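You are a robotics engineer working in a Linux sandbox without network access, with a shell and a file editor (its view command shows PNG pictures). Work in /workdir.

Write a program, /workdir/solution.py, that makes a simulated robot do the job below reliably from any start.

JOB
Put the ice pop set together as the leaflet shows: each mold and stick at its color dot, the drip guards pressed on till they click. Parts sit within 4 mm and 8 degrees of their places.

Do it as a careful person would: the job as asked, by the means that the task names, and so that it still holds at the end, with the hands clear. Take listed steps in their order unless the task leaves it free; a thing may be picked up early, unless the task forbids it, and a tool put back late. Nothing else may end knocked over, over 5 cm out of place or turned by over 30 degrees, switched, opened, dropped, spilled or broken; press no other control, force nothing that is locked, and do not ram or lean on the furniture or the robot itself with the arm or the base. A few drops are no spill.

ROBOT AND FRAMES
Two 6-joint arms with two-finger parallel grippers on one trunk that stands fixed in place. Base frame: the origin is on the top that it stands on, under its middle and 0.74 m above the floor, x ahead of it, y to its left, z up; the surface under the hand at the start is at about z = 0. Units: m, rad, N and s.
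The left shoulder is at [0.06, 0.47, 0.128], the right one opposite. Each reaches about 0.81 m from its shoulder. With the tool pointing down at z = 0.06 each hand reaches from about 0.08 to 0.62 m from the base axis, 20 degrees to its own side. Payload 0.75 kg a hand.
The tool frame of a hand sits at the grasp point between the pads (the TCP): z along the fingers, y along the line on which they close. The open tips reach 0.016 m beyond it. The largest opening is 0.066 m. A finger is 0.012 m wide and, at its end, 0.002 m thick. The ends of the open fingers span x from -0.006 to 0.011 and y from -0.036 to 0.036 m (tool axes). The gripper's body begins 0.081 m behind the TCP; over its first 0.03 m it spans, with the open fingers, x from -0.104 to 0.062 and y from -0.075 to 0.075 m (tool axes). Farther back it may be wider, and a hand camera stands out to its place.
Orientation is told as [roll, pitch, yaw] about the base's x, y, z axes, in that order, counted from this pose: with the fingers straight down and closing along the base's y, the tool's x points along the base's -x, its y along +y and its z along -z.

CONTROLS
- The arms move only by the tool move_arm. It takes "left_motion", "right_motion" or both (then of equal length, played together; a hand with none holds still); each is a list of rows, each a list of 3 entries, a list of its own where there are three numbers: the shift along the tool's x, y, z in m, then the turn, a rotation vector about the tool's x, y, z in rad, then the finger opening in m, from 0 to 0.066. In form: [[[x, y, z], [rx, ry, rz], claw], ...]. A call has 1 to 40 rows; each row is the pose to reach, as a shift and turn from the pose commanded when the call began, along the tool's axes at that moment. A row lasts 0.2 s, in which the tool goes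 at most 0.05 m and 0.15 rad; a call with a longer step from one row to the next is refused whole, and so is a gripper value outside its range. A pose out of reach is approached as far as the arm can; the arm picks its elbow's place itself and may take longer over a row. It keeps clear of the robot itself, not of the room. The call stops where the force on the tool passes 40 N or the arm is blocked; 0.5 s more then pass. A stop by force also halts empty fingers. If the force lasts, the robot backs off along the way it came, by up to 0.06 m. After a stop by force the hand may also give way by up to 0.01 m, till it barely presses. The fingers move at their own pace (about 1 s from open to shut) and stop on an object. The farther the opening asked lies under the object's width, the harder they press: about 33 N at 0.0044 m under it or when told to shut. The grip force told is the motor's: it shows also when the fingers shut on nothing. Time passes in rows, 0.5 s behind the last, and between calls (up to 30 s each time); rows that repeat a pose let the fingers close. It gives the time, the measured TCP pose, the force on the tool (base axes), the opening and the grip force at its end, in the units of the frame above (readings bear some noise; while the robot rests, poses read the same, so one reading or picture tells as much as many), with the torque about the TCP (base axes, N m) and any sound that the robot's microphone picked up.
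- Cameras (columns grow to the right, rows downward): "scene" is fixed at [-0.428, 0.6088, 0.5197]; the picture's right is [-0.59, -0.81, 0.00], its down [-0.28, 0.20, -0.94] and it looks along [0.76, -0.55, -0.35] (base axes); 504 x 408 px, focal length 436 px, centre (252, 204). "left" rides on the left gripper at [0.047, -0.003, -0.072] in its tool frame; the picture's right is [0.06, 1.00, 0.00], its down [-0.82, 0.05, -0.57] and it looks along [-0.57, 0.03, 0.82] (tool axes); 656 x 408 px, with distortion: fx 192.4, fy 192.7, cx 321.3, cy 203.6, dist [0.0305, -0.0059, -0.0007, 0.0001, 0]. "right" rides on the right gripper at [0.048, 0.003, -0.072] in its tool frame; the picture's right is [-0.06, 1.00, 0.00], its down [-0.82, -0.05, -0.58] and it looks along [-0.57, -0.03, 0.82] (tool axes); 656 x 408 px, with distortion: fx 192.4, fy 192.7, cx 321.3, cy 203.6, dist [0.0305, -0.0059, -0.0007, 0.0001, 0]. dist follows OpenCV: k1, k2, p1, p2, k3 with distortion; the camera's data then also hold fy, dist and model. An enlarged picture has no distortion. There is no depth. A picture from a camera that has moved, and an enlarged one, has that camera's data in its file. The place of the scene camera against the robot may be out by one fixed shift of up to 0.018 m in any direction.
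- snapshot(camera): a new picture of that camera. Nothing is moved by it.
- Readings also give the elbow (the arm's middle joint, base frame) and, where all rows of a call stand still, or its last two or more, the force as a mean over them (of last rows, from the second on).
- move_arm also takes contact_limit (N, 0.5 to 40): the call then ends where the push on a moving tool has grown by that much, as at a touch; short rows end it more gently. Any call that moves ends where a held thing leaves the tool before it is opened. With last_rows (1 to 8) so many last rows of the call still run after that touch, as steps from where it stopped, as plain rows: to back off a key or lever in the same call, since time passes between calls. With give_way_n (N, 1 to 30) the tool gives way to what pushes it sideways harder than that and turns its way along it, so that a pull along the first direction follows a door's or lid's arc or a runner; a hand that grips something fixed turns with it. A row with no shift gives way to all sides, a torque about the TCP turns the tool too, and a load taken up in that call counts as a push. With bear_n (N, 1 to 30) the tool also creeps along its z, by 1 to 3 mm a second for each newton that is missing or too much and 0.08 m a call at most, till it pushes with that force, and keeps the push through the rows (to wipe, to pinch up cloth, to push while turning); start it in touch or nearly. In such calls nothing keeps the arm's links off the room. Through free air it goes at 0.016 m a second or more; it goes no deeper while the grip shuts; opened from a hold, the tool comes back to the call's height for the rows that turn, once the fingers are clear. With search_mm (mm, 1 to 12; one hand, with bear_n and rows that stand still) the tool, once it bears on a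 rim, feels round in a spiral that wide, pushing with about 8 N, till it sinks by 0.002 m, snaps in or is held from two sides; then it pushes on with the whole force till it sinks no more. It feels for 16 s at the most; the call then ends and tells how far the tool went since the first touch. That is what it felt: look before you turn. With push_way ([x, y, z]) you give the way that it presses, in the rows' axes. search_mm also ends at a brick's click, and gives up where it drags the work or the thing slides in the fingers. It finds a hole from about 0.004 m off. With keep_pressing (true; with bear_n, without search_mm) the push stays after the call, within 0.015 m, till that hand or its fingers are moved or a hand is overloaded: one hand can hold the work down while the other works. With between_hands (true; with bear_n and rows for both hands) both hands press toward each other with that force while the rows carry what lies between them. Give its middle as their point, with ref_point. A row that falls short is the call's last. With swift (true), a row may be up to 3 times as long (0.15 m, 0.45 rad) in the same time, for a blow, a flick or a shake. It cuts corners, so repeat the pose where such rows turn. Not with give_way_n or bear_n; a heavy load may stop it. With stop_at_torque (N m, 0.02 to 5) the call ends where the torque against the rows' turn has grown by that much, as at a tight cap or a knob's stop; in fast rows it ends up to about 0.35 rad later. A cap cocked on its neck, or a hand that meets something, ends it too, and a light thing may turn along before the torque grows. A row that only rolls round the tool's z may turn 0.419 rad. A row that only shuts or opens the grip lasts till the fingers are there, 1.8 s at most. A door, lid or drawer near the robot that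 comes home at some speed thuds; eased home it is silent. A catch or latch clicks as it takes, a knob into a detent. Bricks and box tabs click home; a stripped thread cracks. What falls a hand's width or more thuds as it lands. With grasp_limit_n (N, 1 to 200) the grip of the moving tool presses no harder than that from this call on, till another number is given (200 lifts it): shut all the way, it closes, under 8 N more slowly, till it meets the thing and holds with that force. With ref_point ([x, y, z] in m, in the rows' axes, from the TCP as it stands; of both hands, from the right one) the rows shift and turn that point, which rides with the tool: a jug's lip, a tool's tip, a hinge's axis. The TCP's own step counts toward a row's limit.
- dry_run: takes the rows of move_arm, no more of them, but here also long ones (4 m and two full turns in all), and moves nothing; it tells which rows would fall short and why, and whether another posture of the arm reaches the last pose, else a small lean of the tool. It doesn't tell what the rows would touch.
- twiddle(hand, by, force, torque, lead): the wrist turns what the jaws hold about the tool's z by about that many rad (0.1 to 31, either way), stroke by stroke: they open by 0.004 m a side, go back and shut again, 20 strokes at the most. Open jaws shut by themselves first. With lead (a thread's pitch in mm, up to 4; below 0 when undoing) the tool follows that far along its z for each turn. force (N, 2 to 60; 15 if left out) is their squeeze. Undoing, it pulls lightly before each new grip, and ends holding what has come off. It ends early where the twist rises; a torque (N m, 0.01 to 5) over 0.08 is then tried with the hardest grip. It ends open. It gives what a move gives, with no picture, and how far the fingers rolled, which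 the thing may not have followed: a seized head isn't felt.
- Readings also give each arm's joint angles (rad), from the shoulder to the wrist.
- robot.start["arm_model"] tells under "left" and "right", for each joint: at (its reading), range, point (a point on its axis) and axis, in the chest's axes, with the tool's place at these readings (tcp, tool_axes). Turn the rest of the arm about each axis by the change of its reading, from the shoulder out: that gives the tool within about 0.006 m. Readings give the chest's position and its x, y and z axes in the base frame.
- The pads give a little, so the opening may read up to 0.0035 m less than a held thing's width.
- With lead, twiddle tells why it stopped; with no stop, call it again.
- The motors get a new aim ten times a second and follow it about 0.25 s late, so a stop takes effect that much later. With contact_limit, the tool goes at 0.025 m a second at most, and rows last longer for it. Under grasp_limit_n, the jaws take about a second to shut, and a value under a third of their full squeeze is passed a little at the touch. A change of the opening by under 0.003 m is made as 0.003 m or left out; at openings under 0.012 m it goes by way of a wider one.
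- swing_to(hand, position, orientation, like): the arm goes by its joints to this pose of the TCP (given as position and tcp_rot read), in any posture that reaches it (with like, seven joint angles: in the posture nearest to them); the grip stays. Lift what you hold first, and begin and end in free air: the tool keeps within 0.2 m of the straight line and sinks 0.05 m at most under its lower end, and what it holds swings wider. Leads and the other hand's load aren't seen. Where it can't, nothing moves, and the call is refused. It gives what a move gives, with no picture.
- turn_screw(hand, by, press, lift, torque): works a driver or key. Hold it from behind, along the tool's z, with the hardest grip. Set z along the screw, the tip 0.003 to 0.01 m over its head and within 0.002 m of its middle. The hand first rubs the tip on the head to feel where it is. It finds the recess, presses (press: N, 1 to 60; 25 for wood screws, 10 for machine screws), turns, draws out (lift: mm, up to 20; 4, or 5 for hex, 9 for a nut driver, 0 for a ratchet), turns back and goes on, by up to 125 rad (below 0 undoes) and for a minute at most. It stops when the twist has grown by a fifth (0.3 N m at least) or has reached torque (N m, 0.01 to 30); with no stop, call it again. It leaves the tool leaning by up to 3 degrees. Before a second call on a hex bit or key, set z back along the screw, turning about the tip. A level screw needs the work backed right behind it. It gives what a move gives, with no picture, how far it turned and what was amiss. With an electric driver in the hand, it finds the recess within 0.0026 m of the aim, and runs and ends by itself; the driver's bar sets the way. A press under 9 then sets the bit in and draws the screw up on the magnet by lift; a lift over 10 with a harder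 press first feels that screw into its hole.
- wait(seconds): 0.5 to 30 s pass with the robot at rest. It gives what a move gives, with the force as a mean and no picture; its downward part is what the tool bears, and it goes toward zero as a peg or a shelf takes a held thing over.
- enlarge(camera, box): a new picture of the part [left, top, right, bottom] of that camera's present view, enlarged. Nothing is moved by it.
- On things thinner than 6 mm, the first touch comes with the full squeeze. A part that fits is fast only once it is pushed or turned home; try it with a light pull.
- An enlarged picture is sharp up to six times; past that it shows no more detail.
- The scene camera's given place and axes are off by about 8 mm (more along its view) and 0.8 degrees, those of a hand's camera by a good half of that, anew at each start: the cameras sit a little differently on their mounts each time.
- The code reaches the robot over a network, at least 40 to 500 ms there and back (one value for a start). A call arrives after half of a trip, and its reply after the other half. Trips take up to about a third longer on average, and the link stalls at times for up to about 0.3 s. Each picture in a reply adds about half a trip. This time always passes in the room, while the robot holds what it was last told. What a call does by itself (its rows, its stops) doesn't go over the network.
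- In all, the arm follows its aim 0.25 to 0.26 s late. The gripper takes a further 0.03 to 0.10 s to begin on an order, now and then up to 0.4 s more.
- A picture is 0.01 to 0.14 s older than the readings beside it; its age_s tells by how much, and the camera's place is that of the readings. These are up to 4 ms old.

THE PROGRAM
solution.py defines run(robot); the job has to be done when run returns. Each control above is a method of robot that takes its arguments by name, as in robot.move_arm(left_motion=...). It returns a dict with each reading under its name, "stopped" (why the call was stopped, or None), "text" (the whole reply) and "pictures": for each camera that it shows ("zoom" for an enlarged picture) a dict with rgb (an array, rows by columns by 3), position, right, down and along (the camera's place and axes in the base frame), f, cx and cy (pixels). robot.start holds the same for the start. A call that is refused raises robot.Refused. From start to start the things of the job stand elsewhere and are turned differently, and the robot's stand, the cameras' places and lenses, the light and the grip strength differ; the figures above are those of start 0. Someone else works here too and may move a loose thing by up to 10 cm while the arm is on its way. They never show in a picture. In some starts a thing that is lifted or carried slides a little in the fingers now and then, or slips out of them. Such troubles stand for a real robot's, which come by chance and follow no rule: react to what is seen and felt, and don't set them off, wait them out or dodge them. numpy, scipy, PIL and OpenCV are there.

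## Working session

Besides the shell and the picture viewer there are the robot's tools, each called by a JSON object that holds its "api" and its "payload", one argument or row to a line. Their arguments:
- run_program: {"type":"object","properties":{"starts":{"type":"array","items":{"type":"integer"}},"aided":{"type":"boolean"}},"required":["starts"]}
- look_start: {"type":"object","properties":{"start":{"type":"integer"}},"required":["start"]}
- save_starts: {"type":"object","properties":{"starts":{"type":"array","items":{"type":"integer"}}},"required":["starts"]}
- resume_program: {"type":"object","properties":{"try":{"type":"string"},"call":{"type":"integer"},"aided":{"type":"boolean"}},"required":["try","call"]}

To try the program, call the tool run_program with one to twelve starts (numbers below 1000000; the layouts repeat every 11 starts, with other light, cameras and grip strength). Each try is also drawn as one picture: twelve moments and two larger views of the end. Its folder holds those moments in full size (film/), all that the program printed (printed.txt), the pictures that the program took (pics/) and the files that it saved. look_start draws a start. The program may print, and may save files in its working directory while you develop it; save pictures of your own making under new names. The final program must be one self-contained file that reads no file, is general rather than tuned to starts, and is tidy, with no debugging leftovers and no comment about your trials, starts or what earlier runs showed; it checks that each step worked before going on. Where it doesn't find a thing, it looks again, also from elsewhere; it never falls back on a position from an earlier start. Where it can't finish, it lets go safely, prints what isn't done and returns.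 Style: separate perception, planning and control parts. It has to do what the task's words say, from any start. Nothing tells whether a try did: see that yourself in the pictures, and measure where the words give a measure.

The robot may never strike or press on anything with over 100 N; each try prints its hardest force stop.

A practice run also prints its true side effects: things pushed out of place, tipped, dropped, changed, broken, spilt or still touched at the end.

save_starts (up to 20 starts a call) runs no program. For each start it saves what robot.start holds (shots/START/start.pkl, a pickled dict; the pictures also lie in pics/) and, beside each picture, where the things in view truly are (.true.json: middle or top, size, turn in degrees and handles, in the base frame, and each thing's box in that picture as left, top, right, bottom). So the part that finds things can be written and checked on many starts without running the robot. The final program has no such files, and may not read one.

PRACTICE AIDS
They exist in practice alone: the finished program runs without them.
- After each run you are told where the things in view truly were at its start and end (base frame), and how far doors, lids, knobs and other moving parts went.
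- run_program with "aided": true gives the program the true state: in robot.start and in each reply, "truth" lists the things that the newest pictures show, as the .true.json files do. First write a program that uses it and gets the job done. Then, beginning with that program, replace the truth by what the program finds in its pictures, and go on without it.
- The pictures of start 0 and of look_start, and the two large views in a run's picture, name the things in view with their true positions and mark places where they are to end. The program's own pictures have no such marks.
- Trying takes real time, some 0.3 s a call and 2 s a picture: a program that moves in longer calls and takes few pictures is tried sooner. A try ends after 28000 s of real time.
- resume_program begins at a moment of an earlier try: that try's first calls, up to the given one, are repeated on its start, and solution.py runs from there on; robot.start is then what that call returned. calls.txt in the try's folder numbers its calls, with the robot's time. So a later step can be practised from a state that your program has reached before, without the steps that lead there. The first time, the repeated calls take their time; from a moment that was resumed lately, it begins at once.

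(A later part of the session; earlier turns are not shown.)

{"api": "run_program", "payload": {
  "starts": [0,1,2,3,4,5],
  "aided": true
}}

```text
start 0: the program ran to its end; ended at 1310 s after 587 calls; force stops 0; side effects: none; picture: runs/022_start0/film.png
truly, at the start (base frame, m): ice pop stand middle [0.239, -0.045, 0.009], turned 107.0 degrees; ice pop mold middle [0.472, 0.3, 0.012], turned -170.0 degrees; ice pop stick middle [0.35, -0.318, 0.064], turned -90.0 degrees; ice pop mold middle [0.216, 0.189, 0.053], turned 94.0 degrees; ice pop stick middle [0.35, -0.444, 0.064], turned -90.0 degrees; ice pop mold middle [0.352, 0.158, 0.053], turned -90.0 degrees; ice pop stick middle [0.35, -0.256, 0.064], turned -90.0 degrees; ice pop mold middle [0.275, 0.279, 0.053], turned -139.0 degrees; ice pop stick middle [0.35, -0.382, 0.064], turned -90.0 degrees; drip guard middle [0.262, -0.239, 0.017], turned -179.0 degrees; drip guard middle [0.245, -0.319, 0.017], turned -90.0 degrees; drip guard middle [0.285, -0.392, 0.017], turned -124.0 degrees; drip guard middle [0.201, -0.481, 0.013], turned -109.0 degrees; stick board middle [0.295, -0.35, 0.022], turned -90.0 degrees; leaflet middle [0.554, -0.396, 0.133], turned -89.0 degrees; mold board middle [0.3, 0.2, 0.012], turned -90.0 degrees
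truly, at the end (base frame, m): ice pop stand middle [0.239, -0.047, 0.009], turned 107.0 degrees; ice pop mold middle [0.258, -0.138, 0.049], turned 107.0 degrees; ice pop stick middle [0.257, -0.138, 0.085], turned 107.0 degrees; ice pop mold middle [0.241, -0.079, 0.049], turned 107.0 degrees; ice pop stick middle [0.241, -0.079, 0.085], turned -72.0 degrees; ice pop mold middle [0.223, -0.02, 0.049], turned 107.0 degrees; ice pop stick middle [0.223, -0.019, 0.085], turned -73.0 degrees; ice pop mold middle [0.205, 0.04, 0.049], turned -73.0 degrees; ice pop stick middle [0.205, 0.04, 0.085], turned -73.0 degrees; drip guard middle [0.205, 0.04, 0.096], turned -73.0 degrees; drip guard middle [0.241, -0.079, 0.096], turned -73.0 degrees; drip guard middle [0.258, -0.138, 0.096], turned 107.0 degrees; drip guard middle [0.223, -0.02, 0.096], turned 107.0 degrees; stick board middle [0.295, -0.351, 0.022], turned -90.0 degrees; leaflet middle [0.554, -0.396, 0.133], turned -89.0 degrees; mold board middle [0.3, 0.2, 0.012], turned -90.0 degrees
#140 the part does not go in.
#241 the red mold is not in line.
#354 the drip guard is not where it was.
#484 the green stick is not in line.
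#568 the red stick is not in line.
The ice pop set is put together.
calls 588 real 2286 s in calls 2054 s

start 1: the program ran to its end; ended at 1043 s after 488 calls; force stops 0; side effects: none; picture: runs/022_start1/film.png
truly, at the start (base frame, m): ice pop stand middle [0.22, -0.049, 0.009], turned 155.0 degrees; ice pop mold middle [0.367, 0.343, 0.012], turned -92.0 degrees; ice pop stick middle [0.356, -0.315, 0.064], turned -91.0 degrees; ice pop mold middle [0.128, 0.093, 0.012], turned -162.0 degrees; ice pop stick middle [0.354, -0.442, 0.064], turned -91.0 degrees; ice pop mold middle [0.304, 0.122, 0.053], turned 87.0 degrees; ice pop stick middle [0.357, -0.253, 0.064], turned -91.0 degrees; ice pop mold middle [0.123, 0.218, 0.012], turned 12.0 degrees; ice pop stick middle [0.355, -0.38, 0.064], turned -91.0 degrees; drip guard middle [0.252, -0.253, 0.017], turned -91.0 degrees; drip guard middle [0.251, -0.315, 0.017], turned -91.0 degrees; drip guard middle [0.25, -0.377, 0.017], turned -91.0 degrees; drip guard middle [0.215, -0.46, 0.017], turned -64.0 degrees; mold board middle [0.295, 0.197, 0.012], turned -88.0 degrees; stick board middle [0.3, -0.347, 0.022], turned -91.0 degrees; leaflet middle [0.578, -0.444, 0.133], turned -89.0 degrees
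truly, at the end (base frame, m): ice pop stand middle [0.22, -0.049, 0.009], turned 155.0 degrees; ice pop mold middle [0.301, -0.095, 0.049], turned 155.0 degrees; ice pop stick middle [0.301, -0.096, 0.085], turned -26.0 degrees; ice pop mold middle [0.244, -0.069, 0.049], turned 155.0 degrees; ice pop stick middle [0.245, -0.069, 0.085], turned -25.0 degrees; ice pop mold middle [0.188, -0.043, 0.049], turned 155.0 degrees; ice pop stick middle [0.189, -0.043, 0.085], turned 155.0 degrees; ice pop mold middle [0.133, -0.017, 0.049], turned -25.0 degrees; ice pop stick middle [0.133, -0.017, 0.085], turned -25.0 degrees; drip guard middle [0.301, -0.095, 0.096], turned 154.0 degrees; drip guard middle [0.244, -0.069, 0.096], turned 155.0 degrees; drip guard middle [0.188, -0.043, 0.096], turned 156.0 degrees; drip guard middle [0.133, -0.017, 0.096], turned -24.0 degrees; stick board middle [0.3, -0.347, 0.022], turned -91.0 degrees; leaflet middle [0.578, -0.444, 0.133], turned -89.0 degrees; mold board middle [0.295, 0.197, 0.012], turned -88.0 degrees
The ice pop set is put together.
calls 489 real 1807 s in calls 1699 s

start 2: the program ran to its end; ended at 957 s after 454 calls; force stops 0; side effects: none; picture: runs/022_start2/film.png
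truly, at the start (base frame, m): ice pop stand middle [0.212, -0.047, 0.009], turned 18.0 degrees; ice pop mold middle [0.402, 0.286, 0.053], turned -115.0 degrees; ice pop stick middle [0.367, -0.316, 0.064], turned -92.0 degrees; ice pop mold middle [0.257, 0.151, 0.053], turned -86.0 degrees; ice pop stick middle [0.362, -0.442, 0.064], turned -92.0 degrees; ice pop mold middle [0.361, 0.069, 0.012], turned -91.0 degrees; ice pop stick middle [0.37, -0.254, 0.064], turned -92.0 degrees; ice pop mold middle [0.301, 0.271, 0.053], turned -178.0 degrees; ice pop stick middle [0.365, -0.38, 0.064], turned -92.0 degrees; drip guard middle [0.305, -0.218, 0.015], turned -174.0 degrees; drip guard middle [0.262, -0.313, 0.017], turned -92.0 degrees; drip guard middle [0.217, -0.388, 0.017], turned 167.0 degrees; drip guard middle [0.23, -0.47, 0.015], turned -121.0 degrees; leaflet middle [0.576, -0.462, 0.133], turned -87.0 degrees; stick board middle [0.311, -0.346, 0.022], turned -92.0 degrees; mold board middle [0.305, 0.197, 0.012], turned -86.0 degrees
truly, at the end (base frame, m): ice pop stand middle [0.214, -0.047, 0.009], turned 18.0 degrees; ice pop mold middle [0.123, -0.068, 0.049], turned -162.0 degrees; ice pop stick middle [0.122, -0.068, 0.085], turned 18.0 degrees; ice pop mold middle [0.182, -0.049, 0.049], turned -162.0 degrees; ice pop stick middle [0.181, -0.05, 0.085], turned 19.0 degrees; ice pop mold middle [0.241, -0.03, 0.049], turned 18.0 degrees; ice pop stick middle [0.242, -0.03, 0.085], turned 18.0 degrees; ice pop mold middle [0.3, -0.011, 0.049], turned 18.0 degrees; ice pop stick middle [0.3, -0.012, 0.085], turned 18.0 degrees; drip guard middle [0.241, -0.03, 0.096], turned 18.0 degrees; drip guard middle [0.123, -0.068, 0.096],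 turned 18.0 degrees; drip guard middle [0.182, -0.049, 0.096], turned 19.0 degrees; drip guard middle [0.3, -0.011, 0.096], turned -162.0 degrees; stick board middle [0.311, -0.347, 0.022], turned -93.0 degrees; leaflet middle [0.576, -0.462, 0.133], turned -87.0 degrees; mold board middle [0.306, 0.197, 0.012], turned -86.0 degrees
#115 the green mold is not in line.
#341 the blue stick is not in line.
#375 the green stick is not in line.
#434 the orange stick does not sit right.
The ice pop set is put together.
calls 455 real 1726 s in calls 1606 s

start 3: the program ran to its end; ended at 1101 s after 433 calls; force stops 0; side effects: none; picture: runs/022_start3/film.png
truly, at the start (base frame, m): ice pop stand middle [0.226, -0.001, 0.009], turned -164.0 degrees; ice pop mold middle [0.352, 0.292, 0.053], turned -90.0 degrees; ice pop stick middle [0.357, -0.245, 0.064], turned -82.0 degrees; ice pop mold middle [0.203, 0.2, 0.053], turned 169.0 degrees; ice pop stick middle [0.374, -0.37, 0.064], turned -82.0 degrees; ice pop mold middle [0.401, 0.183, 0.053], turned 142.0 degrees; ice pop stick middle [0.348, -0.184, 0.064], turned -82.0 degrees; ice pop mold middle [0.285, 0.332, 0.053], turned 71.0 degrees; ice pop stick middle [0.366, -0.309, 0.064], turned -82.0 degrees; drip guard middle [0.244, -0.2, 0.017], turned -82.0 degrees; drip guard middle [0.253, -0.261, 0.017], turned -82.0 degrees; drip guard middle [0.262, -0.322, 0.017], turned -82.0 degrees; drip guard middle [0.211, -0.407, 0.012], turned -166.0 degrees; mold board middle [0.3, 0.25, 0.012], turned -90.0 degrees; stick board middle [0.307, -0.285, 0.022], turned -82.0 degrees; leaflet middle [0.566, -0.409, 0.133], turned -94.0 degrees
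truly, at the end (base frame, m): ice pop stand middle [0.226, 0.0, 0.009], turned -164.0 degrees; ice pop mold middle [0.317, 0.017, 0.049], turned -164.0 degrees; ice pop stick middle [0.317, 0.018, 0.085], turned 19.0 degrees; ice pop mold middle [0.258, 0.0, 0.049], turned -163.0 degrees; ice pop stick middle [0.258, 0.0, 0.085], turned 19.0 degrees; ice pop mold middle [0.198, -0.016, 0.049], turned -163.0 degrees; ice pop stick middle [0.198, -0.017, 0.085], turned 16.0 degrees; ice pop mold middle [0.138, -0.034, 0.049], turned 17.0 degrees; ice pop stick middle [0.138, -0.033, 0.085], turned 19.0 degrees; drip guard middle [0.258, 0.0, 0.096], turned -164.0 degrees; drip guard middle [0.317, 0.017, 0.096], turned 16.0 degrees; drip guard middle [0.198, -0.016, 0.096], turned -164.0 degrees; drip guard middle [0.138, -0.034, 0.096], turned 17.0 degrees; stick board middle [0.306, -0.286, 0.022], turned -82.0 degrees; mold board middle [0.3, 0.25, 0.012], turned -90.0 degrees; leaflet middle [0.566, -0.409, 0.133], turned -94.0 degrees
#356 the red stick is not in line.
#388 the blue stick is not in line.
The ice pop set is put together.
calls 434 real 1909 s in calls 1757 s

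start 4: the program ran to its end; ended at 873 s after 423 calls; force stops 0; side effects: none; picture: runs/022_start4/film.png
truly, at the start (base frame, m): ice pop stand middle [0.269, -0.061, 0.009], turned 106.0 degrees; ice pop mold middle [0.272, 0.276, 0.053], turned -153.0 degrees; ice pop stick middle [0.35, -0.318, 0.064], turned -90.0 degrees; ice pop mold middle [0.238, 0.081, 0.026], turned 106.0 degrees; ice pop stick middle [0.35, -0.444, 0.064], turned -90.0 degrees; ice pop mold middle [0.344, 0.153, 0.053], turned -82.0 degrees; ice pop stick middle [0.35, -0.256, 0.064], turned -90.0 degrees; ice pop mold middle [0.192, 0.205, 0.053], turned -90.0 degrees; ice pop stick middle [0.35, -0.382, 0.064], turned -90.0 degrees; drip guard middle [0.245, -0.257, 0.017], turned -90.0 degrees; drip guard middle [0.245, -0.319, 0.017], turned -90.0 degrees; drip guard middle [0.234, -0.375, 0.017], turned 102.0 degrees; drip guard middle [0.245, -0.443, 0.017], turned -90.0 degrees; mold board middle [0.279, 0.221, 0.012], turned -76.0 degrees; stick board middle [0.295, -0.35, 0.022], turned -90.0 degrees; leaflet middle [0.57, -0.455, 0.133], turned -87.0 degrees
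truly, at the end (base frame, m): ice pop stand middle [0.269, -0.061, 0.009], turned 106.0 degrees; ice pop mold middle [0.287, -0.152, 0.049], turned -74.0 degrees; ice pop stick middle [0.287, -0.151, 0.085], turned 107.0 degrees; ice pop mold middle [0.27, -0.092, 0.049], turned -74.0 degrees; ice pop stick middle [0.27, -0.092, 0.085], turned -77.0 degrees; ice pop mold middle [0.252, -0.033, 0.049], turned -74.0 degrees; ice pop stick middle [0.252, -0.033, 0.085], turned 107.0 degrees; ice pop mold middle [0.235, 0.026, 0.049], turned -74.0 degrees; ice pop stick middle [0.236, 0.026, 0.085], turned -74.0 degrees; drip guard middle [0.287, -0.152, 0.096], turned -74.0 degrees; drip guard middle [0.252, -0.033, 0.096], turned -74.0 degrees; drip guard middle [0.27, -0.092, 0.096], turned 106.0 degrees; drip guard middle [0.235, 0.026, 0.096], turned 106.0 degrees; stick board middle [0.295, -0.35, 0.022], turned -90.0 degrees; mold board middle [0.279, 0.221, 0.012], turned -76.0 degrees; leaflet middle [0.57, -0.455, 0.133], turned -87.0 degrees
#322 the red stick is not in line.
#379 the green stick is not in line.
The ice pop set is put together.
calls 424 real 1470 s in calls 1367 s

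start 5: the program ran to its end; ended at 962 s after 469 calls; force stops 0; side effects: none; picture: runs/022_start5/film.png
truly, at the start (base frame, m): ice pop stand middle [0.215, -0.132, 0.009], turned 178.0 degrees; ice pop mold middle [0.38, 0.284, 0.053], turned 110.0 degrees; ice pop stick middle [0.36, -0.311, 0.064], turned -90.0 degrees; ice pop mold middle [0.197, 0.13, 0.053], turned 179.0 degrees; ice pop stick middle [0.361, -0.438, 0.064], turned -90.0 degrees; ice pop mold middle [0.321, 0.042, 0.012], turned -86.0 degrees; ice pop stick middle [0.36, -0.249, 0.064], turned -90.0 degrees; ice pop mold middle [0.234, 0.208, 0.053], turned -104.0 degrees; ice pop stick middle [0.36, -0.376, 0.064], turned -90.0 degrees; drip guard middle [0.255, -0.251, 0.017], turned -90.0 degrees; drip guard middle [0.255, -0.313, 0.017], turned -90.0 degrees; drip guard middle [0.255, -0.375, 0.017], turned -90.0 degrees; drip guard middle [0.195, -0.466, 0.013], turned -3.0 degrees; stick board middle [0.305, -0.344, 0.022], turned -90.0 degrees; mold board middle [0.3, 0.2, 0.012], turned -90.0 degrees; leaflet middle [0.548, -0.417, 0.133], turned -95.0 degrees
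truly, at the end (base frame, m): ice pop stand middle [0.212, -0.132, 0.009], turned 178.0 degrees; ice pop mold middle [0.305, -0.143, 0.049], turned -2.0 degrees; ice pop stick middle [0.305, -0.144, 0.085], turned -1.0 degrees; ice pop mold middle [0.243, -0.141, 0.049], turned -2.0 degrees; ice pop stick middle [0.242, -0.141, 0.085], turned -2.0 degrees; ice pop mold middle [0.181, -0.139, 0.049], turned 179.0 degrees; ice pop stick middle [0.181, -0.139, 0.085], turned -2.0 degrees; ice pop mold middle [0.119, -0.137, 0.049], turned -2.0 degrees; ice pop stick middle [0.119, -0.137, 0.085], turned 1.0 degrees; drip guard middle [0.243, -0.141, 0.096], turned 178.0 degrees; drip guard middle [0.305, -0.143, 0.096], turned 177.0 degrees; drip guard middle [0.181, -0.139, 0.096], turned 179.0 degrees; drip guard middle [0.119, -0.137, 0.096], turned 178.0 degrees; stick board middle [0.305, -0.344, 0.022], turned -90.0 degrees; leaflet middle [0.548, -0.417, 0.133], turned -95.0 degrees; mold board middle [0.3, 0.2, 0.012], turned -90.0 degrees
#134 the red mold is not in line.
#145 the red mold is not in line.
#156 the red mold is not in line.
#193 the part does not go in.
The ice pop set is put together.
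calls 470 real 1612 s in calls 1519 s
```

```bash
cd /workdir; awk 'NR%12==0' dev/out/mem.txt; cat runs/022_start0/trace.txt | cut -c1-150 | sed -n '30,200p' | grep -B6 -A4 Trouble
```

```text
04:19:37 782 0.05 13
04:22:37 981 0.57 13
04:25:38 1155 1.37 13
04:28:38 1280 1.26 13
04:31:38 1321 0.21 13
04:34:39 1335 0.25 13
04:37:39 1350 0.29 13
04:40:39 1348 0.50 13
04:43:39 1383 0.23 13
04:46:39 1101 0.16 10
04:49:40 780 0.04 6
04:52:40 574 0.06 3
04:55:40 571 0.13 3
 331 #120 identify drip guard at 476 -303 16: 468 -314 33 tilt 118 q0.37 f0.99 a0.63 c0.50 n193 views 4 (5.7s)
 331 #120 plan orange mold slot 1 left w50 grasp-tilt 15 cost 1.0  
 350 #123   refit orange mold q0.94 f0.91 a0.67 n136 d 0.9 -0.2 -0.2 deg -0.0 -1.2 -0.0 
 365 #131   in hand q0.94 f0.70 a0.47 n95 d 1.0 0.1 -1.2 deg 0.5 -0.4 0.2 
 365 #131   refit stand q0.93 f0.93 a0.42 n146 d -0.0 -0.4 -0.5 deg -0.1 -0.1 -0.1 
 375 #138   in hand q0.95 f0.85 a0.59 n96 d 0.1 -0.0 -0.0 deg -0.0 -0.1 -0.1 
Trouble: the part does not go in.
 382 #143   in hand q0.94 f0.75 a0.51 n96 d -0.1 0.0 0.0 deg 0.1 0.1 0.1 
 382 #143   refit stand q0.93 f0.93 a0.42 n149 d 0.1 0.3 -0.5 deg -0.1 -0.1 0.0 
 392 #150   in hand q0.94 f0.85 a0.59 n96 d 0.1 -0.0 -0.0 deg -0.1 -0.1 -0.1 
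 396 #153   in hand q0.96 f0.86 a0.59 n77 d 0.1 0.0 0.1 deg 0.0 0.0 0.3 
--
 518 #222   refit red mold q0.94 f0.99 a0.73 n93 d 1.0 0.0 -0.7 deg -0.1 1.2 -0.1 
 518 #222 plan red mold slot 0 right w28 grasp-tilt 0 cost 0.2  
 530 #225   refit red mold q0.87 f0.80 a0.43 n104 d -0.4 -1.7 -1.2 deg -1.8 1.1 -0.1 
 546 #233   in hand q0.86 f0.93 a0.64 n65 d 1.0 2.3 1.5 deg 2.1 -1.4 -0.5 
 546 #233   refit stand q0.88 f0.95 a0.53 n212 d 0.1 0.2 -0.0 deg 0.0 0.0 0.0 
 556 #240   in hand q0.86 f0.89 a0.59 n67 d 0.3 0.5 0.3 deg 0.5 -0.4 0.2 
Trouble: the red mold is not in line.
 566 #244   in hand q0.87 f0.82 a0.49 n67 d -0.4 -0.4 -0.2 deg -0.5 0.2 -0.3 
 566 #244   refit stand q0.85 f0.84 a0.21 n161 d -0.5 -0.3 0.3 deg -0.1 -0.2 -0.2 
 575 #250   in hand q0.89 f0.86 a0.51 n69 d 0.0 0.1 0.1 deg 0.0 -0.0 0.1 
 579 #253   in hand q0.92 f0.92 a0.52 n63 d 0.1 0.2 0.1 deg 0.3 -0.1 0.1 
--
 865 #343   refit drip guard q0.87 f0.99 a0.58 n178 d -0.1 0.1 1.0 deg 0.1 0.1 -0.2 
 869 #345   refit stand q0.94 f0.91 a0.35 n131 d -0.5 0.1 -0.3 deg -0.1 -0.0 0.1 
 869 #345   refit drip guard q0.90 f0.99 a0.35 n125 d 0.1 0.2 0.6 deg 0.0 -0.0 0.1 
 877 #350   press right True force [ 6.   7.4 20.7] 
 880 #351 plan drip guard slot 1 right w36 grasp-tilt 0 cost 1.0  (3.4s)
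 892 #354   refit drip guard q0.45 f0.03 a0.00 n90 d -3.3 -1.2 0.4 deg -0.6 -0.7 0.0 
Trouble: the drip guard is not where it was.
 898 #358 identify drip guard at 235 -400 20: 234 -398 18 tilt 0 q0.93 f0.96 a0.84 c0.99 n388 views 2 (2.8s)
 898 #358 plan drip guard slot 1 right w36 grasp-tilt 0 cost 1.6  (3.3s)
 914 #360   refit drip guard q0.91 f0.97 a0.74 n189 d 0.3 0.2 -0.1 deg 0.7 0.7 -0.2 
 928 #368   in hand q0.93 f0.87 a0.42 n157 d 0.3 0.6 -0.8 deg 0.1 -0.6 -0.0 
--
1098 #466 plan green stick slot 2 right w10 grasp-tilt 20 cost 1.3  
1106 #468   refit green stick q0.92 f0.89 a0.66 n43 d -0.3 -0.4 -1.3 deg 1.5 0.2 -0.8 
1121 #476   in hand q0.67 f0.98 a0.67 n40 d 0.3 1.2 0.4 deg 0.4 0.3 0.9 
1121 #476   refit stand q0.92 f0.95 a0.45 n167 d -0.2 0.3 0.1 deg -0.1 0.1 -0.1 
1121 #476   refit drip guard q0.87 f0.99 a0.48 n194 d -0.8 0.2 -0.2 deg 0.1 -0.0 -0.0 
1131 #483   in hand q0.90 f0.98 a0.68 n57 d 0.1 0.2 -0.2 deg 1.0 -1.0 -1.4 
Trouble: the green stick is not in line.
1136 #487   in hand q0.79 f0.97 a0.67 n47 d -0.2 -0.2 0.4 deg -1.4 0.1 -0.7 
1136 #487   refit stand q0.92 f0.93 a0.35 n149 d 0.4 -0.0 -0.1 deg -0.1 0.1 -0.1 
1136 #487   refit drip guard q0.88 f0.99 a0.53 n196 d -0.1 0.1 -0.3 deg 0.1 -0.0 0.1 
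1144 #493   in hand q0.87 f0.98 a0.67 n54 d -0.1 0.0 -0.1 deg 0.2 0.3 0.2 
```

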